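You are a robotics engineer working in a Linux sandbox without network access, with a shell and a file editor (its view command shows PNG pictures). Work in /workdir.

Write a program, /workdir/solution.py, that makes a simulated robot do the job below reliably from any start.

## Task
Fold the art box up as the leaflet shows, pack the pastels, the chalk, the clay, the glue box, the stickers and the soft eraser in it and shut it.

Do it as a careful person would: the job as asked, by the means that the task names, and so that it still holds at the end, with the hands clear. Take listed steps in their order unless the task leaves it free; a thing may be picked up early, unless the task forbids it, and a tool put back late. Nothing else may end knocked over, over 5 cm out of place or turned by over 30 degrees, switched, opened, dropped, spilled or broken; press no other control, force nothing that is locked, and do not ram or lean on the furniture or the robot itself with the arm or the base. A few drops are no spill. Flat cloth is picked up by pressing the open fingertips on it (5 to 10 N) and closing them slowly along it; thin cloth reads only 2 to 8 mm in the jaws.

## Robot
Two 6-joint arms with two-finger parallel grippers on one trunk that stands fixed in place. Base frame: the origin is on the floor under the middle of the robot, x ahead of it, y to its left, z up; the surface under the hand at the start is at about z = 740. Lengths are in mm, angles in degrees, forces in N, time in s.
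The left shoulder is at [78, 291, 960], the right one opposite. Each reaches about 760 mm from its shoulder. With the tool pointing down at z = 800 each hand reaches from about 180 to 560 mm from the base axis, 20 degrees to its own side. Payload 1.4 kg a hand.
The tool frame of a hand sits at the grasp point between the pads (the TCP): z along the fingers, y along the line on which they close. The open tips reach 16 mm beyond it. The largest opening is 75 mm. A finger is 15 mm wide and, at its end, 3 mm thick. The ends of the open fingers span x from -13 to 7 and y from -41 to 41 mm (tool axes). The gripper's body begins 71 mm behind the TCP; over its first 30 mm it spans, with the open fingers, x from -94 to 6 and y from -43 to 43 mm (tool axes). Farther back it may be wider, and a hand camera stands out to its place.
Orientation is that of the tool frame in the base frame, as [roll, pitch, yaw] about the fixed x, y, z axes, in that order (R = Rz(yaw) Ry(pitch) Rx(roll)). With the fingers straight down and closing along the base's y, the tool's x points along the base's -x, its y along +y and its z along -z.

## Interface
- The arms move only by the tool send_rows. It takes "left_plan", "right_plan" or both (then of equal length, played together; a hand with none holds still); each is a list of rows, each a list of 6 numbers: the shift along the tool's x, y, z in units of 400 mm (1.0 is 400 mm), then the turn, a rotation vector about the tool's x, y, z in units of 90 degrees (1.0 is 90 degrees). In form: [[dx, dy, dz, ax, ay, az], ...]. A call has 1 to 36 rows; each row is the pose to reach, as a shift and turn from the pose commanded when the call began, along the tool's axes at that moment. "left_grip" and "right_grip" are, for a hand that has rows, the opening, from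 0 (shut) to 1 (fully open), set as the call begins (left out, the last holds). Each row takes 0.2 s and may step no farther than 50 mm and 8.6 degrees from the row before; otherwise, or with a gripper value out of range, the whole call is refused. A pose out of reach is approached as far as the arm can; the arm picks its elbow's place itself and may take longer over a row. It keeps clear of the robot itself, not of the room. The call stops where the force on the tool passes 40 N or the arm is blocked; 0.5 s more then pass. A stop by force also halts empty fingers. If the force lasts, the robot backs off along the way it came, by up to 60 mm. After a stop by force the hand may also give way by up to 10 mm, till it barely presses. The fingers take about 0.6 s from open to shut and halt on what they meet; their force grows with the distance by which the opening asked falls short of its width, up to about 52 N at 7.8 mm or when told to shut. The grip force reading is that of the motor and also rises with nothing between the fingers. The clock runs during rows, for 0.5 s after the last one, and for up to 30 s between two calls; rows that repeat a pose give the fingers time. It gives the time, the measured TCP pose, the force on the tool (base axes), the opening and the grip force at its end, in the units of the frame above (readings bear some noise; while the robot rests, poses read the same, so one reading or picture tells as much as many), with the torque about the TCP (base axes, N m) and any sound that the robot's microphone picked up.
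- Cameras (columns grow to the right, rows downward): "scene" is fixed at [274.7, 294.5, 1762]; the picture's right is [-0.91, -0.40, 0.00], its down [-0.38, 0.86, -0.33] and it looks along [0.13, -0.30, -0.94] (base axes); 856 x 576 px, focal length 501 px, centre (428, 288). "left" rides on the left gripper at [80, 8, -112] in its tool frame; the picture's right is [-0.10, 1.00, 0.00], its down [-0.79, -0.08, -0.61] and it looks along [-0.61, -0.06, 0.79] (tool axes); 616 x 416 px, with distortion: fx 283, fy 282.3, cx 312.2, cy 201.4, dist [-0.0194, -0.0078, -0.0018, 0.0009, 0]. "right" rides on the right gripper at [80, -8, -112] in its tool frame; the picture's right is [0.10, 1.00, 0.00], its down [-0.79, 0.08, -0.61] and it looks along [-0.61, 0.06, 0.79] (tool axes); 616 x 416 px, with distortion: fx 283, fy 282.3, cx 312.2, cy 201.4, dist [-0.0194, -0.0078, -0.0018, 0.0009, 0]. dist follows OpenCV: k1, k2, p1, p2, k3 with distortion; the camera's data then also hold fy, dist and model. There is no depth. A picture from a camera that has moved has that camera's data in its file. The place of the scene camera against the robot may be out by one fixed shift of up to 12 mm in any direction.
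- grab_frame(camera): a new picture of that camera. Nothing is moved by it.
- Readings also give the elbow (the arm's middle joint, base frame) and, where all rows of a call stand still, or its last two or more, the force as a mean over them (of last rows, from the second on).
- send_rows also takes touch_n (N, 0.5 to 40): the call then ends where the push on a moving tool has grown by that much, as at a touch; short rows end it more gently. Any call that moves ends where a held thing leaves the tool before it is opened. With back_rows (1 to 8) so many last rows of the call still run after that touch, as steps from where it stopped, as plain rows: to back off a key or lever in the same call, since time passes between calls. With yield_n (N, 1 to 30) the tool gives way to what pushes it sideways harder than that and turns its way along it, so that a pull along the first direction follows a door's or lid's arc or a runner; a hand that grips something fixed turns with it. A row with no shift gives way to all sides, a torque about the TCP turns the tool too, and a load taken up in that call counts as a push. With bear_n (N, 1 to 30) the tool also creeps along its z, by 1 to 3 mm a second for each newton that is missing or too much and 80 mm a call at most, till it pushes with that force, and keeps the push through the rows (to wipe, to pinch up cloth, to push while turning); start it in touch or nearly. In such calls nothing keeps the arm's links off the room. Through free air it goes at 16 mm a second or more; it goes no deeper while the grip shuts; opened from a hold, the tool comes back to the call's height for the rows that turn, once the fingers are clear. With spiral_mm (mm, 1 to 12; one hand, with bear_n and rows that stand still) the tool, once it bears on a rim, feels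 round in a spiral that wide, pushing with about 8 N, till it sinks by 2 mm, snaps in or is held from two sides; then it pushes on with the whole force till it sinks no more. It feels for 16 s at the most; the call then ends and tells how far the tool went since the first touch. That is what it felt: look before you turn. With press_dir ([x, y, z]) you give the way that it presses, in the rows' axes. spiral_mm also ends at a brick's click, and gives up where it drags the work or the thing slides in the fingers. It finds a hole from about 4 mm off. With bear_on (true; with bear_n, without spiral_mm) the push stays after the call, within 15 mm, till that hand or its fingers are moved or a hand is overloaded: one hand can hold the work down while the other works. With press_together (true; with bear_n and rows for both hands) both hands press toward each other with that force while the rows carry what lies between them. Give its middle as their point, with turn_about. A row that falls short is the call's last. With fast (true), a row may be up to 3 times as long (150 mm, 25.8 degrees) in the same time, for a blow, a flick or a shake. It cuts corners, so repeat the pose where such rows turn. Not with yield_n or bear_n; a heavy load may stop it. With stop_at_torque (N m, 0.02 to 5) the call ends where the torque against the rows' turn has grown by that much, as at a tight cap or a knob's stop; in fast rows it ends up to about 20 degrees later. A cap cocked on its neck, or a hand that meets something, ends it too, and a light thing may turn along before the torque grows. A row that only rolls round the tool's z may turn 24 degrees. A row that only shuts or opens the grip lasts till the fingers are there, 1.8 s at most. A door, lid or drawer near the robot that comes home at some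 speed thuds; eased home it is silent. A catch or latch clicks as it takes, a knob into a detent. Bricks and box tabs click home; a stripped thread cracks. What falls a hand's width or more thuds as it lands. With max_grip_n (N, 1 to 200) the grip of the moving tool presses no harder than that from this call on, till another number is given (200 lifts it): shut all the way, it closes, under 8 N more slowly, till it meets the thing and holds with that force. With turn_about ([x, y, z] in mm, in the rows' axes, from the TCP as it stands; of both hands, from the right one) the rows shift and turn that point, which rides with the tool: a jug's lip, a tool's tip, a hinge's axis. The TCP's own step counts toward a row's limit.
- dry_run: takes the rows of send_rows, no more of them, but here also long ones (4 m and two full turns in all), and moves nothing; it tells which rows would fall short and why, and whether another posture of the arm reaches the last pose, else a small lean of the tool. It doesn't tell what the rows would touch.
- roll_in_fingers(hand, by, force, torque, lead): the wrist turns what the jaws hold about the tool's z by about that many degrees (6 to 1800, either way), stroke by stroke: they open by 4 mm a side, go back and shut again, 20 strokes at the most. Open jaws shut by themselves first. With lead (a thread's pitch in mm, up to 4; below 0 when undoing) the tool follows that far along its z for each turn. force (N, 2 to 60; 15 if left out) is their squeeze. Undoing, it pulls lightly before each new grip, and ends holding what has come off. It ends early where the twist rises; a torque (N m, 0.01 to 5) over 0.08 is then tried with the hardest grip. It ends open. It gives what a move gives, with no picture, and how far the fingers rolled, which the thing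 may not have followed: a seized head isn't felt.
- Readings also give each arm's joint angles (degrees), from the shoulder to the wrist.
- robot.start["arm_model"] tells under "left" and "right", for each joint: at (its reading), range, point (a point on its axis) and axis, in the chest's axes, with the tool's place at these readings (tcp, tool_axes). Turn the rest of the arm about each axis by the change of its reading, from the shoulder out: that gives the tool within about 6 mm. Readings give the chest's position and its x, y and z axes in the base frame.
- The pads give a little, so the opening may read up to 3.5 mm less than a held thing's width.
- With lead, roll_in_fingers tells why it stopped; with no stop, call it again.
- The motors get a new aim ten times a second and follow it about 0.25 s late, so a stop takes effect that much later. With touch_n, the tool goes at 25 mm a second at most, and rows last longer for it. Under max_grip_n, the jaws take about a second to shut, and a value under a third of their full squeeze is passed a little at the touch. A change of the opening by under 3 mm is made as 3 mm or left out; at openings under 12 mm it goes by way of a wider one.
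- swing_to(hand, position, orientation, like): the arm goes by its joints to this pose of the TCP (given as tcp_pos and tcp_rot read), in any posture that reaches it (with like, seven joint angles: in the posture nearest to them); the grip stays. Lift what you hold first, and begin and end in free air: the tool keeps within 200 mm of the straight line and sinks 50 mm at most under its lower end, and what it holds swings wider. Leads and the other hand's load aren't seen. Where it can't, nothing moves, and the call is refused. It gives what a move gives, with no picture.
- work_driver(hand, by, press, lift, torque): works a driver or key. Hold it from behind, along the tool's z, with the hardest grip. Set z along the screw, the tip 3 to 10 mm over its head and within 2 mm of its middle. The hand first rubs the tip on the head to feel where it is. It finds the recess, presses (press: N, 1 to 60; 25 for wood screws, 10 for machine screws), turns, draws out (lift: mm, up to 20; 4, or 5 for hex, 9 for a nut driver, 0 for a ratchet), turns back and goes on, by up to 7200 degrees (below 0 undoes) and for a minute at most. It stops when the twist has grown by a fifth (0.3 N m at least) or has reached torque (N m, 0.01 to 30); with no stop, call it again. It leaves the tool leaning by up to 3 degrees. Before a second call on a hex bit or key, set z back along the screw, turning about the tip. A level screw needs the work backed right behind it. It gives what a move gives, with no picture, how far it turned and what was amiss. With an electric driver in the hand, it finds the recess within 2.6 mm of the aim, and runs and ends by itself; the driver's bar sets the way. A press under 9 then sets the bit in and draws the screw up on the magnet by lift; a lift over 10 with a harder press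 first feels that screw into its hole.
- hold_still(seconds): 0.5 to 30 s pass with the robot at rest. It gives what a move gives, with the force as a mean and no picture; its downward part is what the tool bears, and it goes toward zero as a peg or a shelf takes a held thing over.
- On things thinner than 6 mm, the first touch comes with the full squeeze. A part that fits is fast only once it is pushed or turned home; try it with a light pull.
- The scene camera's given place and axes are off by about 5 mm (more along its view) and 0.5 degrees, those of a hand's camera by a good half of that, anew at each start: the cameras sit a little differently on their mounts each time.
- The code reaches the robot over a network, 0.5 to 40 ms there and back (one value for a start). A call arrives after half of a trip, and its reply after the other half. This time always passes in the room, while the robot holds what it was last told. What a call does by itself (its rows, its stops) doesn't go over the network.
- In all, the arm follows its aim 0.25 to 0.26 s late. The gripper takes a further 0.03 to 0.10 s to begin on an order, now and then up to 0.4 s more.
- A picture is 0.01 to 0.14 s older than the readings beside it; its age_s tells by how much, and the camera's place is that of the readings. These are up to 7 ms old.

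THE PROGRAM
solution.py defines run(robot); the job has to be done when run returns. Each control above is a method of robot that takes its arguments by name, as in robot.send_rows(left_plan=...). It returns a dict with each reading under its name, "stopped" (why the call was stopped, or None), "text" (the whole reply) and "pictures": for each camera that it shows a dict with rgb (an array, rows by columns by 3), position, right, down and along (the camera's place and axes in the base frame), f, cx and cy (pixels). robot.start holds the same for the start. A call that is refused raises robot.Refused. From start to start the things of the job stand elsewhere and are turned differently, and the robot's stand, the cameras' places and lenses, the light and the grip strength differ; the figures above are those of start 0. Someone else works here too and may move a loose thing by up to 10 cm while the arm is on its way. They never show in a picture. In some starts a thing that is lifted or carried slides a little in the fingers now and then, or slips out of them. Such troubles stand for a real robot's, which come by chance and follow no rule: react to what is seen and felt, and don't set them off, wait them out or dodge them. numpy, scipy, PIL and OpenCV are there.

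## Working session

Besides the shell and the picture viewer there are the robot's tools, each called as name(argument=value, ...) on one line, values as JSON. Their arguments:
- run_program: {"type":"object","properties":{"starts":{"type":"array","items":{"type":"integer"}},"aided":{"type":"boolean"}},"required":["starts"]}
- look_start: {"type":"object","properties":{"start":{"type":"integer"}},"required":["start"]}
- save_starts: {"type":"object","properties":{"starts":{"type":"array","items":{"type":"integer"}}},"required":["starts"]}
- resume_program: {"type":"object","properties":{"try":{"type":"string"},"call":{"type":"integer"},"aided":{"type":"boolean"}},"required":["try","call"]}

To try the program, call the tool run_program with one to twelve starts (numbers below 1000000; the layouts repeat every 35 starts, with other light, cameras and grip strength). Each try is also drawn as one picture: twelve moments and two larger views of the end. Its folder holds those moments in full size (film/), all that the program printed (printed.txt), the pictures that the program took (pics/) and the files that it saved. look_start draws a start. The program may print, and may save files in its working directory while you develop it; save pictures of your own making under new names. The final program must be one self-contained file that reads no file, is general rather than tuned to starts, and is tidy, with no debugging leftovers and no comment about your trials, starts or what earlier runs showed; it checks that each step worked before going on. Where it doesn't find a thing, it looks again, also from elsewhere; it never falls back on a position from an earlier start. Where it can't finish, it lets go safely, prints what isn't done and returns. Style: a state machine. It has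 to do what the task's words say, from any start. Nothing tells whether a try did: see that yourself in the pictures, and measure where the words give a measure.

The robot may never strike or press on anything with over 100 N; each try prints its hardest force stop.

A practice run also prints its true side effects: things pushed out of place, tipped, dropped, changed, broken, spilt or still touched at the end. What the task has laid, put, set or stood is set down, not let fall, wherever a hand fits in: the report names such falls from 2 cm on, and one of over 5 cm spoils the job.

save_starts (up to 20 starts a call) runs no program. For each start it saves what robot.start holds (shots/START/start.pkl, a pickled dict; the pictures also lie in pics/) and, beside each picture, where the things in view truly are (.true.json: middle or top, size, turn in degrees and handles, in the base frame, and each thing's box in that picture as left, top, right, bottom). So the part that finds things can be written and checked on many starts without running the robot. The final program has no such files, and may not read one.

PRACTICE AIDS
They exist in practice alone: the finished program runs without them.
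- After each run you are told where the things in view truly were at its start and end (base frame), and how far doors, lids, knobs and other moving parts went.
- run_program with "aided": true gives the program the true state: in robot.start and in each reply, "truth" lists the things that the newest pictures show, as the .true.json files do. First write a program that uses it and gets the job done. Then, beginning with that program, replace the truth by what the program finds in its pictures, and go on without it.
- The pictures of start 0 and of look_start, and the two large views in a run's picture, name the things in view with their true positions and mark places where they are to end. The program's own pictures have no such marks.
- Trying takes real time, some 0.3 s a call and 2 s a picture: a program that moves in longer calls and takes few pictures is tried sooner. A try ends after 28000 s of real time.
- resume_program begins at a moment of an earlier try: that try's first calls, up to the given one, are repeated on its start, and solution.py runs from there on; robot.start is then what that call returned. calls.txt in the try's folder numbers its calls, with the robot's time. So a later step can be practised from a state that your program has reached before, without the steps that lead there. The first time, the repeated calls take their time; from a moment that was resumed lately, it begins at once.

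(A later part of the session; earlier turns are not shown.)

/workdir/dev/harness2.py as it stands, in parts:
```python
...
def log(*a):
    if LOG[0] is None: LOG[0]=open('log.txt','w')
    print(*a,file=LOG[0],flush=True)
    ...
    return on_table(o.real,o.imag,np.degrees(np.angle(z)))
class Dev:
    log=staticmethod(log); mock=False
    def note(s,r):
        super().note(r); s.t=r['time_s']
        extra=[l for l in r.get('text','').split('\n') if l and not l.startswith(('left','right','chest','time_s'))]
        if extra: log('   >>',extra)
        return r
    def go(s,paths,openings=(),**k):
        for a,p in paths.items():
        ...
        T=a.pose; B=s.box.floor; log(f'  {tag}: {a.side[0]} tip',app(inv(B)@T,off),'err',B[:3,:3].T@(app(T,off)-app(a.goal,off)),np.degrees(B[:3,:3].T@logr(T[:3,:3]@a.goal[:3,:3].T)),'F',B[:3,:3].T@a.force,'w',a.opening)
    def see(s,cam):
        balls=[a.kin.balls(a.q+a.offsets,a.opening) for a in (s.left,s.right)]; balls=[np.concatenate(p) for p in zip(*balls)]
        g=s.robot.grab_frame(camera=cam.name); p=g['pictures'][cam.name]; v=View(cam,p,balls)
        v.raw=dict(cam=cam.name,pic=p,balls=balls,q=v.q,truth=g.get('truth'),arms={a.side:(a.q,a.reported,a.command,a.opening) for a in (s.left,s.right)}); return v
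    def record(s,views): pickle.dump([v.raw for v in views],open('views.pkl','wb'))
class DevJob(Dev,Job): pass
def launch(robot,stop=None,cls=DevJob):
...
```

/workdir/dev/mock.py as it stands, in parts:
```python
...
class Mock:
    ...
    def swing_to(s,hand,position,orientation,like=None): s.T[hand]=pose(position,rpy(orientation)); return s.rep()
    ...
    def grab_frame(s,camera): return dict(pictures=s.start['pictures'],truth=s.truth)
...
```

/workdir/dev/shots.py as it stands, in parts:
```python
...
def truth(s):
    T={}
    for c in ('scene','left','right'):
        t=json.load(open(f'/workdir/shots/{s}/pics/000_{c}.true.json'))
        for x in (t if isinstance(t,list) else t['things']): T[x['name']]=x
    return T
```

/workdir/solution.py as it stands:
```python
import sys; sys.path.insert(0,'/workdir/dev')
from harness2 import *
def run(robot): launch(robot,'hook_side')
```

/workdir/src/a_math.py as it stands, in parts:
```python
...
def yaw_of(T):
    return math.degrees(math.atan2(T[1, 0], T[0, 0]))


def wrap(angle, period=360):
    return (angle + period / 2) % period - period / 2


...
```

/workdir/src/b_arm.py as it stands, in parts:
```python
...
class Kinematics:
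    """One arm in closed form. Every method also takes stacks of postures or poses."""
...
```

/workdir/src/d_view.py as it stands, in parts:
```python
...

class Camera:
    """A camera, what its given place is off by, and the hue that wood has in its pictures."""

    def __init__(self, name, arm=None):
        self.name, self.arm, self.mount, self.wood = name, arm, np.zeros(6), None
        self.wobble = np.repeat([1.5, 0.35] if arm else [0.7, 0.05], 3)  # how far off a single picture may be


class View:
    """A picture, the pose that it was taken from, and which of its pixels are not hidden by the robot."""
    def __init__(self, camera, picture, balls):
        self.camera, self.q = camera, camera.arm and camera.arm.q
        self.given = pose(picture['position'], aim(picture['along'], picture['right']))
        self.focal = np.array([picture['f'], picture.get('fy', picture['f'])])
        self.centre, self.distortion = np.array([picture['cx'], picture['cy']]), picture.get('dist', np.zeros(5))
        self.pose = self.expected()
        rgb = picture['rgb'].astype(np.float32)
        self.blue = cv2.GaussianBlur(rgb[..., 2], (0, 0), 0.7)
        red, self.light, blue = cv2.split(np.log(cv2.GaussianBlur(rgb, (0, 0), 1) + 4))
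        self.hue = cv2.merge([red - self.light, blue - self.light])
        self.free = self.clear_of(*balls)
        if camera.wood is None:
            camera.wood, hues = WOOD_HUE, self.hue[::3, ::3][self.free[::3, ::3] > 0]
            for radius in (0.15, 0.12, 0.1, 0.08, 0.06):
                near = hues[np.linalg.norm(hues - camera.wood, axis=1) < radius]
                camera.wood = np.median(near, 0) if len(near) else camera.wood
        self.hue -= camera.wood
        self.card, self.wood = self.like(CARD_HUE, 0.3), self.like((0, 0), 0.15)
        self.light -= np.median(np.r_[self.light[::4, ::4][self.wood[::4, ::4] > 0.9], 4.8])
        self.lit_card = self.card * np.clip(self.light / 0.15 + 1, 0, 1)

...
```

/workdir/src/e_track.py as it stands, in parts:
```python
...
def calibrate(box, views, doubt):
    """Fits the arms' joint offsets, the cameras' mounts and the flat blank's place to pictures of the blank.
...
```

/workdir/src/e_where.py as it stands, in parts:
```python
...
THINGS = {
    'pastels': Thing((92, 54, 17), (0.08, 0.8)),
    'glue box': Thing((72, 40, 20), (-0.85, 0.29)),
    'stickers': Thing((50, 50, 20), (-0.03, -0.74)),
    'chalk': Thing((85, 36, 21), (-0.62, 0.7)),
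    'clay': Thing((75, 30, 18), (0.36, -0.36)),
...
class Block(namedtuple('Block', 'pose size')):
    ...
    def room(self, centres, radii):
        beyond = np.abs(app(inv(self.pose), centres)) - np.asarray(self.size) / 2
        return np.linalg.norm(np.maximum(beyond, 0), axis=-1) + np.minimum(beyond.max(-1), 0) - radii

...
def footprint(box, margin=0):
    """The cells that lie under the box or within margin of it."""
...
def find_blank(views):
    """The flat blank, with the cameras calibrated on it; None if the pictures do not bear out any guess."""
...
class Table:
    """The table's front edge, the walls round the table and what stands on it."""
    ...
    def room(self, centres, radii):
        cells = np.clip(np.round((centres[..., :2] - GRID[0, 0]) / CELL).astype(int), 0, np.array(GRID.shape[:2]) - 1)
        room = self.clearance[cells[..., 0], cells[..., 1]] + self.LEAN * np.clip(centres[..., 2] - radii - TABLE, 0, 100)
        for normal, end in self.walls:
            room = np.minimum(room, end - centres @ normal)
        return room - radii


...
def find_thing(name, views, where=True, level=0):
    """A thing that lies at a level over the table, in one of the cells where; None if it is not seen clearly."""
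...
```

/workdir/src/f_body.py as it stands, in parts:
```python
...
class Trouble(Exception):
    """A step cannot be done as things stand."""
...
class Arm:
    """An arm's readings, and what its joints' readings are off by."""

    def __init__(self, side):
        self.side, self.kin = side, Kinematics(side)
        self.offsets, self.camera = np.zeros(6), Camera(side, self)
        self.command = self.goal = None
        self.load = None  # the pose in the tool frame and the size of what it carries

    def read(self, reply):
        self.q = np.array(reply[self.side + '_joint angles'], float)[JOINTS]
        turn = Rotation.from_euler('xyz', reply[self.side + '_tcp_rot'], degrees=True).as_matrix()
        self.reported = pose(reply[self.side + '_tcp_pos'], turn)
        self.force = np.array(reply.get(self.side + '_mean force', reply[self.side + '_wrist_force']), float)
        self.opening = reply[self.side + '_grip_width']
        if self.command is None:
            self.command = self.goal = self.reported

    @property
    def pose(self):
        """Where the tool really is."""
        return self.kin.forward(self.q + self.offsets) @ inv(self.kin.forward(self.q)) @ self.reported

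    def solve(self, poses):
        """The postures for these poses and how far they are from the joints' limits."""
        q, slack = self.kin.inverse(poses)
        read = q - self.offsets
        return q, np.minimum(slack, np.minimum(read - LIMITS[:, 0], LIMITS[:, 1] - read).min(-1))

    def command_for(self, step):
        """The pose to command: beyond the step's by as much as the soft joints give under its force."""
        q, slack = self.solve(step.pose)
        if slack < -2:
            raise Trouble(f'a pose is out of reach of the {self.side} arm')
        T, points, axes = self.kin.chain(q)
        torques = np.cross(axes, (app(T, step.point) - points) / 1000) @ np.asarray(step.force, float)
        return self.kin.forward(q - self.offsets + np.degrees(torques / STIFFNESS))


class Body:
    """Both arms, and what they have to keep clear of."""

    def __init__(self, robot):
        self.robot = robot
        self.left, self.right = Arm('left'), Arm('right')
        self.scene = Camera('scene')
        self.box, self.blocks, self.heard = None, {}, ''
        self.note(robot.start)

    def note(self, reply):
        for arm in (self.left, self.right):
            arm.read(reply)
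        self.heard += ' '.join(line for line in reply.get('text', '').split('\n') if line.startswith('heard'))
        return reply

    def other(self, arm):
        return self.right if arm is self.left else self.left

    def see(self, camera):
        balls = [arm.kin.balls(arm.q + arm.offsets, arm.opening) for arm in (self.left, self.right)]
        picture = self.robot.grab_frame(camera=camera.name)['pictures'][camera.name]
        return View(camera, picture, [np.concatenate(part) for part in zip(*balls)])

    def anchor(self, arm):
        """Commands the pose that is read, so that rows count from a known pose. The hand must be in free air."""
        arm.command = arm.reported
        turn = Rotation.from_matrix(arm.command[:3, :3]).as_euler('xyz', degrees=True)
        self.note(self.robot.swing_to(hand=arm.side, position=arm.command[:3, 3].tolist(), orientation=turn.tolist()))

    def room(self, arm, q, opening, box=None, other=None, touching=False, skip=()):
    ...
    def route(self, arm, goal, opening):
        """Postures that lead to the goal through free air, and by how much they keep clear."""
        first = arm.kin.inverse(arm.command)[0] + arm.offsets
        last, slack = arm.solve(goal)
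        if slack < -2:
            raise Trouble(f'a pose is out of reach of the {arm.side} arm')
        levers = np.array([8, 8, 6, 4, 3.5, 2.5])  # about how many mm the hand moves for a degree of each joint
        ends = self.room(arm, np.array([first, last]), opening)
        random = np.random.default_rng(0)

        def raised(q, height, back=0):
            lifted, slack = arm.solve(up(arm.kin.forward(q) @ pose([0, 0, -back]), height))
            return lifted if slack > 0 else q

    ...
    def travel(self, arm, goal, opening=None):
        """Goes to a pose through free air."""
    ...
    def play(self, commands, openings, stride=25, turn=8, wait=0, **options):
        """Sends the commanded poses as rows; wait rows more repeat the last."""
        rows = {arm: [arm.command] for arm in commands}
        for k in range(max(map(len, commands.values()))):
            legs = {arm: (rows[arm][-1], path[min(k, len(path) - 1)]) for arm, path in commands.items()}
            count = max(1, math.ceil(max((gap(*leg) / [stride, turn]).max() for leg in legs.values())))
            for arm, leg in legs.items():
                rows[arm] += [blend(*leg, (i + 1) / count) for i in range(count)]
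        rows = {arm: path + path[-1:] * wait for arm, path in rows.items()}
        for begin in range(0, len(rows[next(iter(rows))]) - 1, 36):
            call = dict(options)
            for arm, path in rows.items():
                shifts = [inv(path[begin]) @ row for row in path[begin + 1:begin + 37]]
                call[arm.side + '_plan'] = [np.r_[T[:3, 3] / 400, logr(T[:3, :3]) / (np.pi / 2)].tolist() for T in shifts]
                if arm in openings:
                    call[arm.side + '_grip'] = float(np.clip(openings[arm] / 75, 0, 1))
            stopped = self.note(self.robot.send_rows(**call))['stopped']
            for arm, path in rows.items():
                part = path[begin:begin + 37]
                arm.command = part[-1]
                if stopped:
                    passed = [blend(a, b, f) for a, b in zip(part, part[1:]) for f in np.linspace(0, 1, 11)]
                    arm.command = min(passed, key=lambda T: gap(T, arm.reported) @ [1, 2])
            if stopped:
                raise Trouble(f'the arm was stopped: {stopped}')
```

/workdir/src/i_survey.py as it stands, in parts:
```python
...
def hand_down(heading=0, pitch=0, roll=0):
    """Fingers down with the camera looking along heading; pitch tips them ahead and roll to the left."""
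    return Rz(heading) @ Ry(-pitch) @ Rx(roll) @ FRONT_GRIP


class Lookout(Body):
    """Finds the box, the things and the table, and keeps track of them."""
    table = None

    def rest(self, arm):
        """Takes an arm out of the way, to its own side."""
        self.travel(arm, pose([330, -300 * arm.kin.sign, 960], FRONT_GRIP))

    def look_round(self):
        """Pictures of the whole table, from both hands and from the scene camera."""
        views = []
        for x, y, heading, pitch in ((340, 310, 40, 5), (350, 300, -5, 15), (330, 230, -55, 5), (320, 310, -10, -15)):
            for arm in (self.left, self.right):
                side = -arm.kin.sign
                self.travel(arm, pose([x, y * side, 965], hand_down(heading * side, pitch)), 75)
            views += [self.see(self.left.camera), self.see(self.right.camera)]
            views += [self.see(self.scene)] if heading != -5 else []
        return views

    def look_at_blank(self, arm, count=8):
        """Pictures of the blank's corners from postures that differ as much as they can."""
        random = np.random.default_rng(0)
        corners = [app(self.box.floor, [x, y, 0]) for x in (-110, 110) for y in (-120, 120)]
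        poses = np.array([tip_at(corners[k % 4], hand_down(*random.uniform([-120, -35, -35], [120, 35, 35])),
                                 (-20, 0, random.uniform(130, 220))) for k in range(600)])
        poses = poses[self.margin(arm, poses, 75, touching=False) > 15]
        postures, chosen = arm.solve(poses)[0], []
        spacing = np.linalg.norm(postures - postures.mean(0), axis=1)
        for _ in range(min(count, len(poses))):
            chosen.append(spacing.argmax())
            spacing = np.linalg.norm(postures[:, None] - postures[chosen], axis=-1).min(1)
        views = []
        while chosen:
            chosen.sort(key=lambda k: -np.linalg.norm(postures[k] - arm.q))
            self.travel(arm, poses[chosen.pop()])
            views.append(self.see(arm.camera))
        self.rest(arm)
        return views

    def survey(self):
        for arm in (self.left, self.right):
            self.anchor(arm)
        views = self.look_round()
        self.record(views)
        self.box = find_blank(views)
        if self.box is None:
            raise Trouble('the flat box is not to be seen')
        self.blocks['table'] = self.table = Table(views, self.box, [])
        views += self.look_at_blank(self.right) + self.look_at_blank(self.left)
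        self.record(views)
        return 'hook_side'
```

```bash
cd /workdir; python3 - <<'E'
import re
p='src/f_body.py'; s=open(p).read()
s=s.replace('''    def __init__(self, side):
        self.side, self.kin = side, Kinematics(side)
        self.offsets, self.camera = np.zeros(6), Camera(side, self)
''','''    def __init__(self, side, mirror=1):
        self.side, self.kin, self.mirror = side, Kinematics(side), mirror
        self.name = side if mirror == 1 else {'left': 'right', 'right': 'left'}[side]
        self.offsets, self.camera = np.zeros(6), Camera(self.name, self)
''')
s=s.replace('''        self.q = np.array(reply[self.side + '_joint angles'], float)[JOINTS]
        turn = Rotation.from_euler('xyz', reply[self.side + '_tcp_rot'], degrees=True).as_matrix()
        self.reported = pose(reply[self.side + '_tcp_pos'], turn)
        self.force = np.array(reply.get(self.side + '_mean force', reply[self.side + '_wrist_force']), float)
        self.opening = reply[self.side + '_grip_width']
''','''        self.q = np.array(reply[self.name + '_joint angles'], float)[JOINTS]
        turn = Rotation.from_euler('xyz', reply[self.name + '_tcp_rot'], degrees=True).as_matrix()
        self.reported = self.reflect(pose(reply[self.name + '_tcp_pos'], turn))
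        self.force = np.multiply(reply[self.name + '_wrist_force'], [1, self.mirror, 1])
        self.opening = reply[self.name + '_grip_width']
''')
s=s.replace('''    @property
    def pose(self):
        """Where the tool really is."""''','''    def reflect(self, T):
        """Turns a pose as the robot has it into the one that the program has, or back."""
        return T * np.outer([1, self.mirror, 1, 1], [1, self.mirror, 1, 1])

    @property
    def pose(self):
        """Where the tool really is."""''')
s=s.replace('''    """Both arms, and what they have to keep clear of."""

    def __init__(self, robot):
        self.robot = robot
        self.left, self.right = Arm('left'), Arm('right')
        self.scene = Camera('scene')
        self.box, self.blocks, self.heard = None, {}, ''
        self.note(robot.start)

    def note(self, reply):
''','''    """Both arms, and what they have to keep clear of.

    With mirror = -1 the program sees the robot and the room with left and right swapped.
    """

    def __init__(self, robot):
        self.robot, self.reply = robot, robot.start
        self.reset(1)

    def reset(self, mirror):
        self.left, self.right, self.scene = Arm('left', mirror), Arm('right', mirror), Camera('scene')
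        self.mirror, self.box, self.blocks, self.heard = mirror, None, {}, ''
        self.note(self.reply)

    def note(self, reply):
        self.reply = {name: value for name, value in reply.items() if name != 'pictures'}
''')
s=s.replace('''        return View(camera, picture, [np.concatenate(part) for part in zip(*balls)])
''','''        return View(camera, picture if self.mirror == 1 else reflected(picture), [np.concatenate(part) for part in zip(*balls)])
''')
s=s.replace('''        arm.command = arm.reported
        turn = Rotation.from_matrix(arm.command[:3, :3]).as_euler('xyz', degrees=True)
        self.note(self.robot.swing_to(hand=arm.side, position=arm.command[:3, 3].tolist(), orientation=turn.tolist()))
''','''        arm.command, T = arm.reported, arm.reflect(arm.reported)
        turn = Rotation.from_matrix(T[:3, :3]).as_euler('xyz', degrees=True)
        self.note(self.robot.swing_to(hand=arm.name, position=T[:3, 3].tolist(), orientation=turn.tolist()))
''')
s=s.replace('''                shifts = [inv(path[begin]) @ row for row in path[begin + 1:begin + 37]]
                call[arm.side + '_plan']''','''                shifts = [arm.reflect(inv(path[begin]) @ row) for row in path[begin + 1:begin + 37]]
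                call[arm.name + '_plan']''').replace("call[arm.side + '_grip']","call[arm.name + '_grip']")
s=s.replace("{arm.side} arm","{arm.name} arm").replace("{self.side} arm","{self.name} arm")
open(p,'w').write(s)
p='src/d_view.py'; s=open(p).read()
s=s.replace('''class Camera:''','''def reflected(picture):
    """A picture and its camera's data as they would be in the mirrored room."""
    flip, rgb = np.array([1, -1, 1]), picture['rgb'][:, ::-1]
    return {**picture, 'rgb': rgb, 'cx': rgb.shape[1] - 1 - picture['cx'], 'position': picture['position'] * flip,
            'along': picture['along'] * flip, 'right': -picture['right'] * flip,
            'dist': picture.get('dist', np.zeros(5)) * [1, 1, 1, -1, 1]}


class Camera:''')
s=s.replace("        rgb = picture['rgb'].astype(np.float32)\n","        rgb = np.ascontiguousarray(picture['rgb'], np.float32)\n")
open(p,'w').write(s)
p='src/i_survey.py'; s=open(p).read()
a=s.index('    def look_round(self):'); b=s.index('    def look_at_blank')
s=s[:a]+'''    def look_round(self, stations):
        """Pictures of the whole table, from both hands and from the scene camera."""
        views = []
        for x, y, heading, pitch in stations:
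            self.travel(self.left, pose([x, y, 965], hand_down(heading, pitch)), 75)
            self.travel(self.right, pose([x, -min(y, 330), 965], hand_down(-heading * (y < 400), pitch)), 75)
            views += [self.see(self.left.camera), self.see(self.right.camera)]
            views += [self.see(self.scene)] if abs(heading) > 5 else []
        return views

'''+s[b:]
a=s.index('    def survey(self):')
s=s[:a]+'''    def survey(self):
        for arm in (self.left, self.right):
            self.anchor(arm)
        views = self.look_round(STATIONS)
        self.record(views)
        blank = find_blank(views)
        if blank is None:
            views += self.look_round(MORE_STATIONS)
            blank = find_blank(views)
        if blank is None:
            raise Trouble('the flat box is not to be seen')
        if blank.floor[1, 1] < 0 and self.mirror == 1:
            self.reset(-1)
            return 'survey'
        self.box, self.blocks['table'] = blank, Table(views, blank, [])
        views += self.look_at_blank(self.right) + self.look_at_blank(self.left)
        self.box = calibrate(blank, views, 2)[0]
        self.record(views)
        for stations in ((), MORE_STATIONS):
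            if any(name not in self.blocks for name in THINGS):
                views += self.look_round(stations)
                found = {name: find_thing(name, views, ~footprint(self.box)) for name in THINGS}
                self.blocks.update({name: block for name, block in found.items() if block})
        self.table = self.blocks['table'] = Table(views, self.box, [self.blocks[name] for name in THINGS if name in self.blocks])
        self.record(views)
        return 'hook_side'
'''
s=s.replace('''class Lookout(Body):''','''# where the left hand stands to look round (x, y, heading, pitch); the right one stands opposite
STATIONS = ((330, 230, -55, 5), (350, 300, -5, 15), (340, 310, 40, 5), (260, 470, 15, 0), (320, 310, -10, -15))
MORE_STATIONS = ((430, 330, 25, 10), (440, 200, -20, 5), (280, 320, 70, -10), (400, 380, -40, -10))


class Lookout(Body):''')
open(p,'w').write(s)

p='dev/harness2.py'; s=open(p).read()
a=s.index("    def see(s,cam):"); b=s.index("    def record(")
s=s[:a]+'''    def see(s,cam):
        balls=[a.kin.balls(a.q+a.offsets,a.opening) for a in (s.left,s.right)]; balls=[np.concatenate(p) for p in zip(*balls)]
        g=s.robot.grab_frame(camera=cam.name); p=g['pictures'][cam.name]; p=p if s.mirror==1 else reflected(p); v=View(cam,p,balls)
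        v.raw=dict(cam=cam.arm.side if cam.arm else 'scene',pic=p,balls=balls,q=v.q,truth=mirror_truth(g.get('truth'),s.mirror),mirror=s.mirror,arms={a.side:(a.q,a.reported,a.command,a.opening) for a in (s.left,s.right)}); return v
'''+s[b:]
s=s.replace("class Dev:",'''def mirror_truth(T,m):
    if m==1 or not T: return T or []
    out=[]
    for t in T:
        t=dict(t); t['name']=t['name'].replace('left','@').replace('right','left').replace('@','right')
        for k in ('centre','pivot'):
            if k in t: t[k]=[t[k][0],-t[k][1],t[k][2]]
        if 'yaw' in t: t['yaw']=wrap(180-t['yaw'])
        out.append(t)
    return out
class Dev:''')
s=s.replace("class DevJob(Dev,Job): pass",'''    def survey(s):
        r=super().survey()
        if r!='survey':
            import shots; n=int(os.getcwd().split('start')[-1]); T={t['name']:t for t in mirror_truth(list(shots.truth(n%35).values()),s.mirror)}; b=T['art box']
            log('blank',s.box.floor[:2,3],round(yaw_of(s.box.floor),1),'err',s.box.floor[:2,3]-b['centre'][:2],round(wrap(yaw_of(s.box.floor)-b['yaw']),1),'offsets',s.left.offsets,s.right.offsets)
            log('things',[(k[:4],(*(s.blocks[k].pose[:2,3]-T[k]['centre'][:2]).round().astype(int).tolist(),round(wrap(yaw_of(s.blocks[k].pose)-T[k]['yaw'],90 if k=='stickers' else 180)),s.blocks[k].size[2]) if k in s.blocks and k in T else k in s.blocks) for k in THINGS])
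            log('table',s.table.pose[:2,3],round(yaw_of(s.table.pose),1),s.table.walls)
        return r
class DevJob(Dev,Job): pass''')
open(p,'w').write(s)
E
grep -n "names in" -A2 src/e_where.py; printf "import sys; sys.path.insert(0,'/workdir/dev')\nfrom harness2 import *\ndef run(robot): launch(robot,'hook_side')\n" > solution.py; cd dev; python3 -c "import harness2"
```

```text
54:    for names in (['scene'], ['left'], ['right'], ['scene', 'left', 'right']):
55-        some = [view for view in views if view.camera.name in names]
56-        evidence, guesses = from_above(some, [view.lit_card - view.wood for view in some])[0], []
```

run_program(starts=[25,8,14,0,1,2], aided=true)

```text
start 25: the program ran to its end; ended at 111 s after 60 calls; force stops 0; side effects: none; picture: runs/039_start25/film.png
truly, at the start (base frame, mm): art box middle [461.0, -111.0, 741.0], turned 0.0 degrees; pastels middle [312.0, 308.0, 748.0], turned 93.0 degrees; art box inside top [461.0, -110.0, 743.0], turned 0.0 degrees; chalk middle [594.0, 296.0, 750.0], turned -97.0 degrees; clay middle [423.0, 337.0, 749.0], turned -167.0 degrees; glue box middle [413.0, -396.0, 750.0], turned 1.0 degrees; stickers middle [310.0, -307.0, 750.0], turned -9.0 degrees; soft eraser middle [554.0, -418.0, 748.0], turned -25.0 degrees; art box left front ear middle [332.0, -223.0, 741.0], turned to -0.0 degrees (shut 90.0, open 0.0); art box left side middle [333.0, -110.0, 741.0], turned to 0.0 degrees (shut 90.0, open 0.0); art box front wall middle [460.0, -225.0, 741.0], turned to -0.0 degrees (shut 90.0, open 0.0); art box wall top middle [460.0, -255.0, 741.0], turned to -0.0 degrees (shut 90.0, open 0.0); art box inner wall middle [460.0, -284.0, 741.0], turned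 to -0.0 degrees (shut 90.0, open 0.0); art box left back ear middle [334.0, 2.0, 741.0], turned to 0.0 degrees (shut 90.0, open 0.0); art box back wall middle [462.0, 2.0, 741.0], turned to -0.0 degrees (shut 90.0, open 0.0); art box right front ear middle [588.0, -225.0, 741.0], turned to -0.0 degrees (shut 90.0, open 0.0)
truly, at the end (base frame, mm): art box middle [461.0, -111.0, 741.0], turned 0.0 degrees; pastels middle [312.0, 308.0, 748.0], turned 93.0 degrees; art box inside top [461.0, -110.0, 743.0], turned 0.0 degrees; chalk middle [594.0, 296.0, 750.0], turned -97.0 degrees; clay middle [423.0, 337.0, 749.0], turned -167.0 degrees; glue box middle [413.0, -396.0, 750.0], turned 1.0 degrees; stickers middle [310.0, -307.0, 750.0], turned -9.0 degrees; soft eraser middle [554.0, -418.0, 748.0], turned -25.0 degrees; art box left front ear middle [332.0, -223.0, 741.0], turned to -0.0 degrees (shut 90.0, open 0.0); art box inner wall middle [460.0, -284.0, 741.0], turned to -0.0 degrees (shut 90.0, open 0.0); art box wall top middle [460.0, -255.0, 741.0], turned to -0.0 degrees (shut 90.0, open 0.0); art box lid flap middle [464.0, 213.0, 741.0], turned to 0.0 degrees (shut 90.0, open 0.0); art box front wall middle [460.0, -225.0, 741.0], turned to -0.0 degrees (shut 90.0, open 0.0); art box left lid wing middle [345.0, 114.0, 741.0], turned to 0.0 degrees (shut 90.0, open 0.0); art box left side middle [333.0, -110.0, 741.0], turned to 0.0 degrees (shut 90.0, open 0.0); art box lid middle [463.0, 110.0, 741.0], turned to 0.0 degrees (shut 90.0, open 0.0)
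truly, parts that move: art box left front ear turns from 90 (shut) to 0 (open) degrees: -0 at the start, -0 to -0 on the way, -0 at the end; art box left side turns from 90 (shut) to 0 (open) degrees: 0 at the start, 0 to 0 on the way, 0 at the end; art box front wall turns from 90 (shut) to 0 (open) degrees: -0 at the start, -0 to -0 on the way, -0 at the end; art box wall top turns from 90 (shut) to 0 (open) degrees: -0 at the start, -0 to -0 on the way, -0 at the end; art box inner wall turns from 90 (shut) to 0 (open) degrees: -0 at the start, -0 to -0 on the way, -0 at the end; art box left back ear turns from 90 (shut) to 0 (open) degrees: 0 at the start, 0 to 0 on the way, 0 at the end; art box back wall turns from 90 (shut) to 0 (open) degrees: -0 at the start, -0 to -0 on the way, -0 at the end; art box right front ear turns from 90 (shut) to 0 (open) degrees: -0 at the start, -0 to -0 on the way, -0 at the end

start 8: the program ran to its end; ended at 151 s after 86 calls; force stops 0; side effects: none; picture: runs/039_start8/film.png
truly, at the start (base frame, mm): art box middle [410.0, -90.0, 741.0], turned 152.0 degrees; pastels middle [650.0, 228.0, 748.0], turned -2.0 degrees; art box inside top [409.0, -92.0, 743.0], turned 152.0 degrees; chalk middle [373.0, 310.0, 750.0], turned -175.0 degrees; clay middle [471.0, 400.0, 749.0], turned -46.0 degrees; glue box middle [653.0, -434.0, 750.0], turned -18.0 degrees; stickers middle [511.0, -399.0, 750.0], turned -99.0 degrees; soft eraser middle [573.0, -313.0, 748.0], turned -29.0 degrees; art box lid flap middle [258.0, -377.0, 741.0], turned to 0.0 degrees (shut 90.0, open 0.0); art box lid middle [306.0, -286.0, 741.0], turned to 0.0 degrees (shut 90.0, open 0.0); art box left lid wing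 middle [408.0, -344.0, 741.0], turned to 0.0 degrees (shut 90.0, open 0.0); art box right lid wing middle [201.0, -234.0, 741.0], turned to 0.0 degrees (shut 90.0, open 0.0); art box back wall middle [357.0, -190.0, 741.0], turned to -0.0 degrees (shut 90.0, open 0.0); art box left back ear middle [470.0, -250.0, 741.0], turned to 0.0 degrees (shut 90.0, open 0.0); art box right back ear middle [244.0, -130.0, 741.0], turned to 0.0 degrees (shut 90.0, open 0.0); art box right front ear middle [349.0, 69.0, 741.0], turned to -0.0 degrees (shut 90.0, open 0.0)
truly, at the end (base frame, mm): art box middle [410.0, -90.0, 741.0], turned 152.0 degrees; pastels middle [650.0, 228.0, 748.0], turned -2.0 degrees; art box inside top [409.0, -92.0, 743.0], turned 152.0 degrees; chalk middle [373.0, 310.0, 750.0], turned -175.0 degrees; clay middle [471.0, 400.0, 749.0], turned -46.0 degrees; glue box middle [653.0, -434.0, 750.0], turned -18.0 degrees; stickers middle [511.0, -399.0, 750.0], turned -99.0 degrees; soft eraser middle [573.0, -313.0, 748.0], turned -29.0 degrees; art box lid middle [306.0, -286.0, 741.0], turned to 0.0 degrees (shut 90.0, open 0.0); art box left lid wing middle [408.0, -344.0, 741.0], turned to 0.0 degrees (shut 90.0, open 0.0); art box lid flap middle [258.0, -377.0, 741.0], turned to 0.0 degrees (shut 90.0, open 0.0); art box back wall middle [357.0, -190.0, 741.0], turned to -0.0 degrees (shut 90.0, open 0.0); art box right lid wing middle [201.0, -234.0, 741.0], turned to 0.0 degrees (shut 90.0, open 0.0); art box left back ear middle [470.0, -250.0, 741.0], turned to 0.0 degrees (shut 90.0, open 0.0); art box right back ear middle [244.0, -130.0, 741.0], turned to 0.0 degrees (shut 90.0, open 0.0); art box right front ear middle [349.0, 69.0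, 741.0], turned to -0.0 degrees (shut 90.0, open 0.0)
truly, parts that move: art box lid flap turns from 90 (shut) to 0 (open) degrees: 0 at the start, 0 to 0 on the way, 0 at the end; art box lid turns from 90 (shut) to 0 (open) degrees: 0 at the start, 0 to 0 on the way, 0 at the end; art box left lid wing turns from 90 (shut) to 0 (open) degrees: 0 at the start, 0 to 0 on the way, 0 at the end; art box right lid wing turns from 90 (shut) to 0 (open) degrees: 0 at the start, 0 to 0 on the way, 0 at the end; art box back wall turns from 90 (shut) to 0 (open) degrees: -0 at the start, -0 to -0 on the way, -0 at the end; art box left back ear turns from 90 (shut) to 0 (open) degrees: 0 at the start, 0 to 0 on the way, 0 at the end; art box right back ear turns from 90 (shut) to 0 (open) degrees: 0 at the start, 0 to 0 on the way, 0 at the end; art box right front ear turns from 90 (shut) to 0 (open) degrees: -0 at the start, -0 to -0 on the way, -0 at the end

start 14: the program ran to its end; ended at 106 s after 60 calls; force stops 0; side effects: none; picture: runs/039_start14/film.png
truly, at the start (base frame, mm): art box middle [403.0, -8.0, 741.0], turned 13.0 degrees; pastels middle [376.0, 423.0, 748.0], turned -135.0 degrees; art box inside top [402.0, -6.0, 743.0], turned 13.0 degrees; chalk middle [529.0, 366.0, 750.0], turned 22.0 degrees; clay middle [485.0, 473.0, 749.0], turned 177.0 degrees; glue box middle [393.0, -315.0, 750.0], turned -177.0 degrees; stickers middle [608.0, -388.0, 750.0], turned 114.0 degrees; soft eraser middle [532.0, -308.0, 748.0], turned -16.0 degrees; art box lid middle [354.0, 208.0, 741.0], turned to -0.0 degrees (shut 90.0, open 0.0); art box back wall middle [378.0, 102.0, 741.0], turned to -0.0 degrees (shut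 90.0, open 0.0); art box left front ear middle [303.0, -146.0, 741.0], turned to -0.0 degrees (shut 90.0, open 0.0); art box wall top middle [435.0, -148.0, 741.0], turned to -0.0 degrees (shut 90.0, open 0.0); art box inner wall middle [441.0, -176.0, 741.0], turned to -0.0 degrees (shut 90.0, open 0.0); art box front wall middle [428.0, -119.0, 741.0], turned to -0.0 degrees (shut 90.0, open 0.0); art box left lid wing middle [238.0, 185.0, 741.0], turned to 0.0 degrees (shut 90.0, open 0.0); art box left back ear middle [253.0, 73.0, 741.0], turned to 0.0 degrees (shut 90.0, open 0.0)
truly, at the end (base frame, mm): art box middle [403.0, -8.0, 741.0], turned 13.0 degrees; pastels middle [376.0, 423.0, 748.0], turned -135.0 degrees; art box inside top [402.0, -6.0, 743.0], turned 13.0 degrees; chalk middle [529.0, 366.0, 750.0], turned 22.0 degrees; clay middle [485.0, 473.0, 749.0], turned 177.0 degrees; glue box middle [393.0, -315.0, 750.0], turned -177.0 degrees; stickers middle [608.0, -388.0, 750.0], turned 114.0 degrees; soft eraser middle [532.0, -308.0, 748.0], turned -16.0 degrees; art box lid flap middle [331.0, 309.0, 741.0], turned to 0.0 degrees (shut 90.0, open 0.0); art box lid middle [354.0, 208.0, 741.0], turned to -0.0 degrees (shut 90.0, open 0.0); art box left lid wing middle [238.0, 185.0, 741.0], turned to 0.0 degrees (shut 90.0, open 0.0); art box left front ear middle [303.0, -146.0, 741.0], turned to -0.0 degrees (shut 90.0, open 0.0); art box right lid wing middle [468.0, 237.0, 741.0], turned to 0.0 degrees (shut 90.0, open 0.0); art box inner wall middle [441.0, -176.0, 741.0], turned to -0.0 degrees (shut 90.0, open 0.0); art box wall top middle [435.0, -148.0, 741.0], turned to -0.0 degrees (shut 90.0, open 0.0); art box front wall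 middle [428.0, -119.0, 741.0], turned to -0.0 degrees (shut 90.0, open 0.0)
truly, parts that move: art box lid turns from 90 (shut) to 0 (open) degrees: -0 at the start, -0 to -0 on the way, -0 at the end; art box back wall turns from 90 (shut) to 0 (open) degrees: -0 at the start, -0 to -0 on the way, -0 at the end; art box left front ear turns from 90 (shut) to 0 (open) degrees: -0 at the start, -0 to -0 on the way, -0 at the end; art box wall top turns from 90 (shut) to 0 (open) degrees: -0 at the start, -0 to -0 on the way, -0 at the end; art box inner wall turns from 90 (shut) to 0 (open) degrees: -0 at the start, -0 to -0 on the way, -0 at the end; art box front wall turns from 90 (shut) to 0 (open) degrees: -0 at the start, -0 to -0 on the way, -0 at the end; art box left lid wing turns from 90 (shut) to 0 (open) degrees: 0 at the start, 0 to 0 on the way, 0 at the end; art box left back ear turns from 90 (shut) to 0 (open) degrees: 0 at the start, 0 to 0 on the way, 0 at the end

start 0: the program ran to its end; ended at 101 s after 60 calls; force stops 0; side effects: none; picture: runs/039_start0/film.png
truly, at the start (base frame, mm): art box middle [523.0, -47.0, 741.0], turned -22.0 degrees; pastels middle [557.0, 374.0, 748.0], turned -116.0 degrees; art box inside top [524.0, -46.0, 743.0], turned -22.0 degrees; chalk middle [407.0, 266.0, 750.0], turned -54.0 degrees; clay middle [367.0, 392.0, 749.0], turned 12.0 degrees; glue box middle [397.0, -404.0, 750.0], turned 89.0 degrees; stickers middle [399.0, -304.0, 750.0], turned -73.0 degrees; soft eraser middle [659.0, -300.0, 748.0], turned -97.0 degrees; art box left front ear middle [363.0, -105.0, 741.0], turned to -0.0 degrees (shut 90.0, open 0.0); art box inner wall middle [460.0,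 -208.0, 741.0], turned to -0.0 degrees (shut 90.0, open 0.0); art box wall top middle [471.0, -180.0, 741.0], turned to -0.0 degrees (shut 90.0, open 0.0); art box front wall middle [482.0, -153.0, 741.0], turned to -0.0 degrees (shut 90.0, open 0.0); art box left side middle [404.0, 0.0, 741.0], turned to 0.0 degrees (shut 90.0, open 0.0); art box left back ear middle [446.0, 104.0, 741.0], turned to 0.0 degrees (shut 90.0, open 0.0); art box right front ear middle [601.0, -199.0, 741.0], turned to -0.0 degrees (shut 90.0, open 0.0); art box left lid wing middle [497.0, 205.0, 741.0], turned to 0.0 degrees (shut 90.0, open 0.0)
truly, at the end (base frame, mm): art box middle [523.0, -47.0, 741.0], turned -22.0 degrees; pastels middle [557.0, 374.0, 748.0], turned -116.0 degrees; art box inside top [524.0, -46.0, 743.0], turned -22.0 degrees; chalk middle [407.0, 266.0, 750.0], turned -54.0 degrees; clay middle [367.0, 392.0, 749.0], turned 12.0 degrees; glue box middle [397.0, -404.0, 750.0], turned 89.0 degrees; stickers middle [399.0, -304.0, 750.0], turned -73.0 degrees; soft eraser middle [659.0, -300.0, 748.0], turned -97.0 degrees; art box inner wall middle [460.0, -208.0, 741.0], turned to -0.0 degrees (shut 90.0, open 0.0); art box wall top middle [471.0, -180.0, 741.0], turned to -0.0 degrees (shut 90.0, open 0.0); art box left front ear middle [363.0, -105.0, 741.0], turned to -0.0 degrees (shut 90.0, open 0.0); art box left lid wing middle [497.0, 205.0, 741.0], turned to 0.0 degrees (shut 90.0, open 0.0); art box front wall middle [482.0, -153.0, 741.0], turned to -0.0 degrees (shut 90.0, open 0.0); art box left back ear middle [446.0, 104.0, 741.0], turned to 0.0 degrees (shut 90.0, open 0.0); art box right front ear middle [601.0, -199.0, 741.0], turned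 to -0.0 degrees (shut 90.0, open 0.0); art box left side middle [404.0, 0.0, 741.0], turned to 0.0 degrees (shut 90.0, open 0.0)
truly, parts that move: art box left front ear turns from 90 (shut) to 0 (open) degrees: -0 at the start, -0 to -0 on the way, -0 at the end; art box inner wall turns from 90 (shut) to 0 (open) degrees: -0 at the start, -0 to -0 on the way, -0 at the end; art box wall top turns from 90 (shut) to 0 (open) degrees: -0 at the start, -0 to -0 on the way, -0 at the end; art box front wall turns from 90 (shut) to 0 (open) degrees: -0 at the start, -0 to -0 on the way, -0 at the end; art box left side turns from 90 (shut) to 0 (open) degrees: 0 at the start, 0 to 0 on the way, 0 at the end; art box left back ear turns from 90 (shut) to 0 (open) degrees: 0 at the start, 0 to 0 on the way, 0 at the end; art box right front ear turns from 90 (shut) to 0 (open) degrees: -0 at the start, -0 to -0 on the way, -0 at the end; art box left lid wing turns from 90 (shut) to 0 (open) degrees: 0 at the start, 0 to 0 on the way, 0 at the end

start 1: the program ran to its end; ended at 114 s after 60 calls; force stops 0; side effects: none; picture: runs/039_start1/film.png
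truly, at the start (base frame, mm): art box middle [451.0, -93.0, 741.0], turned -18.0 degrees; pastels middle [402.0, 380.0, 748.0], turned -176.0 degrees; art box inside top [452.0, -92.0, 743.0], turned -18.0 degrees; chalk middle [520.0, 353.0, 750.0], turned -43.0 degrees; clay middle [404.0, 477.0, 749.0], turned 125.0 degrees; glue box middle [311.0, -371.0, 750.0], turned -176.0 degrees; stickers middle [406.0, -365.0, 750.0], turned 68.0 degrees; soft eraser middle [561.0, -368.0, 748.0], turned -144.0 degrees; art box left front ear middle [294.0, -160.0, 741.0], turned to -0.0 degrees (shut 90.0, open 0.0); art box left side middle [329.0, -53.0, 741.0], turned to 0.0 degrees (shut 90.0, open 0.0); art box front wall middle [416.0, -201.0, 741.0], turned to -0.0 degrees (shut 90.0, open 0.0); art box wall top middle [406.0, -229.0, 741.0], turned to -0.0 degrees (shut 90.0, open 0.0); art box inner wall middle [397.0, -257.0, 741.0], turned to -0.0 degrees (shut 90.0, open 0.0); art box left back ear middle [365.0, 54.0, 741.0], turned to 0.0 degrees (shut 90.0, open 0.0); art box back wall middle [486.0, 14.0, 741.0], turned to -0.0 degrees (shut 90.0, open 0.0); art box right front ear middle [537.0, -240.0, 741.0], turned to -0.0 degrees (shut 90.0, open 0.0)
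truly, at the end (base frame, mm): art box middle [451.0, -93.0, 741.0], turned -18.0 degrees; art box inside top [452.0, -92.0, 743.0], turned -18.0 degrees; chalk middle [520.0, 353.0, 750.0], turned -43.0 degrees; clay middle [404.0, 477.0, 749.0], turned 125.0 degrees; glue box middle [311.0, -371.0, 750.0], turned -176.0 degrees; stickers middle [406.0, -365.0, 750.0], turned 68.0 degrees; soft eraser middle [561.0, -368.0, 748.0], turned -144.0 degrees; art box inner wall middle [397.0, -257.0, 741.0], turned to -0.0 degrees (shut 90.0, open 0.0); art box wall top middle [406.0, -229.0, 741.0], turned to -0.0 degrees (shut 90.0, open 0.0); art box front wall middle [416.0, -201.0, 741.0], turned to -0.0 degrees (shut 90.0, open 0.0); art box left front ear middle [294.0, -160.0, 741.0], turned to -0.0 degrees (shut 90.0, open 0.0); art box left lid wing middle [410.0, 157.0, 741.0], turned to 0.0 degrees (shut 90.0, open 0.0); art box right front ear middle [537.0, -240.0, 741.0], turned to -0.0 degrees (shut 90.0, open 0.0); art box left side middle [329.0, -53.0, 741.0], turned to 0.0 degrees (shut 90.0, open 0.0); art box lid flap middle [553.0, 215.0, 741.0], turned to 0.0 degrees (shut 90.0, open 0.0); art box left back ear middle [365.0, 54.0, 741.0], turned to 0.0 degrees (shut 90.0, open 0.0)
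truly, parts that move: art box left front ear turns from 90 (shut) to 0 (open) degrees: -0 at the start, -0 to -0 on the way, -0 at the end; art box left side turns from 90 (shut) to 0 (open) degrees: 0 at the start, 0 to 0 on the way, 0 at the end; art box front wall turns from 90 (shut) to 0 (open) degrees: -0 at the start, -0 to -0 on the way, -0 at the end; art box wall top turns from 90 (shut) to 0 (open) degrees: -0 at the start, -0 to -0 on the way, -0 at the end; art box inner wall turns from 90 (shut) to 0 (open) degrees: -0 at the start, -0 to -0 on the way, -0 at the end; art box left back ear turns from 90 (shut) to 0 (open) degrees: 0 at the start, 0 to 0 on the way, 0 at the end; art box back wall turns from 90 (shut) to 0 (open) degrees: -0 at the start, -0 to -0 on the way, -0 at the end; art box right front ear turns from 90 (shut) to 0 (open) degrees: -0 at the start, -0 to -0 on the way, -0 at the end

start 2: the program ran to its end; ended at 68 s after 42 calls; force stops 1, the hardest at 40 N; side effects: none; picture: runs/039_start2/film.png
truly, at the start (base frame, mm): art box middle [399.0, -88.0, 741.0], turned 6.0 degrees; pastels middle [450.0, 363.0, 748.0], turned -93.0 degrees; art box inside top [399.0, -86.0, 743.0], turned 6.0 degrees; chalk middle [532.0, 271.0, 750.0], turned -74.0 degrees; clay middle [630.0, 369.0, 749.0], turned -69.0 degrees; glue box middle [565.0, -395.0, 750.0], turned -17.0 degrees; stickers middle [347.0, -390.0, 750.0], turned 85.0 degrees; soft eraser middle [431.0, -406.0, 748.0], turned -134.0 degrees; art box left side middle [272.0, -102.0, 741.0], turned to 0.0 degrees (shut 90.0, open 0.0); art box left front ear middle [284.0, -214.0, 741.0], turned to -0.0 degrees (shut 90.0, open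 0.0); art box front wall middle [411.0, -200.0, 741.0], turned to -0.0 degrees (shut 90.0, open 0.0); art box wall top middle [415.0, -230.0, 741.0], turned to -0.0 degrees (shut 90.0, open 0.0); art box left back ear middle [259.0, 10.0, 741.0], turned to 0.0 degrees (shut 90.0, open 0.0); art box inner wall middle [418.0, -259.0, 741.0], turned to -0.0 degrees (shut 90.0, open 0.0); art box back wall middle [387.0, 25.0, 741.0], turned to -0.0 degrees (shut 90.0, open 0.0); art box lid flap middle [363.0, 235.0, 741.0], turned to 0.0 degrees (shut 90.0, open 0.0)
truly, at the end (base frame, mm): art box middle [399.0, -88.0, 741.0], turned 6.0 degrees; pastels middle [450.0, 363.0, 748.0], turned -93.0 degrees; art box inside top [399.0, -86.0, 743.0], turned 6.0 degrees; chalk middle [532.0, 271.0, 750.0], turned -74.0 degrees; clay middle [630.0, 369.0, 749.0], turned -69.0 degrees; glue box middle [565.0, -395.0, 750.0], turned -17.0 degrees; stickers middle [347.0, -390.0, 750.0], turned 85.0 degrees; soft eraser middle [431.0, -406.0, 748.0], turned -134.0 degrees; art box lid flap middle [363.0, 235.0, 741.0], turned to 0.0 degrees (shut 90.0, open 0.0); art box left front ear middle [284.0, -214.0, 741.0], turned to -0.0 degrees (shut 90.0, open 0.0); art box lid middle [375.0, 132.0, 741.0], turned to 0.0 degrees (shut 90.0, open 0.0); art box left lid wing middle [257.0, 122.0, 741.0], turned to 0.0 degrees (shut 90.0, open 0.0); art box inner wall middle [418.0, -259.0, 741.0], turned to -0.0 degrees (shut 90.0, open 0.0); art box right lid wing middle [491.0, 148.0, 741.0], turned to 0.0 degrees (shut 90.0, open 0.0); art box wall top middle [415.0, -230.0, 741.0], turned to -0.0 degrees (shut 90.0, open 0.0); art box front wall middle [411.0, -200.0, 741.0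], turned to -0.0 degrees (shut 90.0, open 0.0)
truly, parts that move: art box left side turns from 90 (shut) to 0 (open) degrees: 0 at the start, 0 to 0 on the way, 0 at the end; art box left front ear turns from 90 (shut) to 0 (open) degrees: -0 at the start, -0 to -0 on the way, -0 at the end; art box front wall turns from 90 (shut) to 0 (open) degrees: -0 at the start, -0 to -0 on the way, -0 at the end; art box wall top turns from 90 (shut) to 0 (open) degrees: -0 at the start, -0 to -0 on the way, -0 at the end; art box left back ear turns from 90 (shut) to 0 (open) degrees: 0 at the start, 0 to 0 on the way, 0 at the end; art box inner wall turns from 90 (shut) to 0 (open) degrees: -0 at the start, -0 to -0 on the way, -0 at the end; art box back wall turns from 90 (shut) to 0 (open) degrees: -0 at the start, -0 to -0 on the way, -0 at the end; art box lid flap turns from 90 (shut) to 0 (open) degrees: 0 at the start, 0 to 0 on the way, 0 at the end
```

```bash
cd /workdir; for d in runs/039*; do echo $d; cat $d/log.txt; done
```

```text
runs/039_start0
blank [524.  -56.5] -23.2 err [ 1.  -9.5] -1.2 offsets [ 2.1 -0.2 -0.1 -2.8  2.2 -1. ] [-1.5  0.3  0.3  1.2  0.9  5.6]
things [('past', (13, -9, -3, 17)), ('glue', (-6, -10, 1, 20)), ('stic', (-6, -6, -1, 20)), ('chal', (10, -4, -2, 21)), ('clay', (14, -4, 0, 18)), ('soft', (-7, -12, 1, 16))]
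table [307.1 -50.8] -1.5 [(array([-0., -1.,  0.]), np.float64(475.07036237387877))]
== hook_side at call 60, 101 s, cpu 32.3
runs/039_start1
blank [ 442.2 -112.9] -21.3 err [ -8.8 -19.9] -3.3 offsets [ 3.5 -0.2  0.2 -3.5  1.3 -1. ] [-3.5  0.5  0.7  4.1 -0.2 -1. ]
things [('past', (16, -16, -3, 17)), ('glue', (-23, -13, -3, 20)), ('stic', (-23, -17, -2, 20)), ('chal', (15, -23, -2, 21)), ('clay', (21, -18, -3, 18)), ('soft', (-25, -23, -5, 16))]
table [ 247.5 -102.7] -3.0 [(array([ 1. , -0.1,  0. ]), np.float64(915.3872072596691)), (array([-0.1, -1. ,  0. ]), np.float64(479.5183492979256))]
== hook_side at call 60, 114 s, cpu 33.7
runs/039_start14
blank [405.1 -22.8] 10.2 err [  2.1 -14.8] -2.8 offsets [ 2.7 -0.2  0.4 -4.8  1.   2.9] [-2.1  0.3  0.3  2.3  1.5  0.3]
things [('past', (21, -13, -2, 17)), ('glue', (-13, -15, -4, 20)), ('stic', (-16, -23, -1, 20)), ('chal', (17, -20, -1, 21)), ('clay', (22, -19, 0, 18)), ('soft', (-12, -20, -4, 16))]
table [256.2 -16.3] -2.5 [(array([-0., -1.,  0.]), np.float64(494.8296535495536))]
== hook_side at call 60, 106 s, cpu 34.2
runs/039_start2
   >> ['the right forearm leant on something, up to 8 N', 'stops so far: 1, the hardest at 40 N', 'stopped in row 11 (right hand): the force on the tool passed its limit at 40 N (the readings are from after the stop); the commanded pose is now the measured one']
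                                  ~~~~~~~~~~~~~~~~^^
  File "/workdir/dev/harness2.py", line 90, in survey
    r=super().survey()
  File "/workdir/src/i_survey.py", line 68, in survey
    views += self.look_at_blank(self.right) + self.look_at_blank(self.left)
             ~~~~~~~~~~~~~~~~~~^^^^^^^^^^^^
  File "/workdir/src/i_survey.py", line 48, in look_at_blank
    self.travel(arm, poses[chosen.pop()])
    ~~~~~~~~~~~^^^^^^^^^^^^^^^^^^^^^^^^^^
  File "/workdir/src/f_body.py", line 176, in travel
    self.play({arm: commands}, {} if opening is None else {arm: opening}, stride=49, turn=8.4)
    ~~~~~~~~~^^^^^^^^^^^^^^^^^^^^^^^^^^^^^^^^^^^^^^^^^^^^^^^^^^^^^^^^^^^^^^^^^^^^^^^^^^^^^^^^^
  File "/workdir/src/f_body.py", line 213, in play
    raise Trouble(f'the arm was stopped: {stopped}')
lib.Trouble: the arm was stopped: stopped in row 11 (right hand): the force on the tool passed its limit at 40 N (the readings are from after the stop); the commanded pose is now the measured one

runs/039_start25
blank [ 462.2 -109.1] -0.3 err [1.2 1.9] -0.3 offsets [-0.2  0.3 -0.1 -0.3  0.7 -2.7] [ 0.2 -0.2  0.8 -1.6  0.5  2.6]
things [('past', (-1, 4, -1, 17)), ('glue', (3, 0, -1, 20)), ('stic', (2, 1, 0, 20)), ('chal', (-2, 3, -5, 21)), ('clay', (0, 5, 3, 18)), ('soft', (1, 3, -1, 16))]
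table [ 257.2 -109.1] 0.0 [(array([ 0., -1.,  0.]), np.float64(536.0))]
== hook_side at call 60, 111 s, cpu 33.1
runs/039_start8
== survey at call 23, 22 s, cpu 20.2
blank [418.6 101.4] 29.6 err [ 8.6 11.4] 1.6 offsets [-1.8  0.3  0.  -0.8  0.2 -1. ] [ 0.5  0.2 -0.2 -5.  -3.8 -1.4]
things [('past', (18, 19, 2, 17)), ('glue', (-4, 16, 13, 20)), ('stic', (3, 15, -23, 20)), ('chal', (20, 10, 1, 21)), ('clay', (23, 13, 0, 18)), ('soft', (2, 15, 5, 16))]
table [215.7  94.3] 2.0 [(array([1., 0., 0.]), np.float64(898.870001976298)), (array([-0.,  1.,  0.]), np.float64(575.9164123052838))]
== hook_side at call 86, 151 s, cpu 31.2
```

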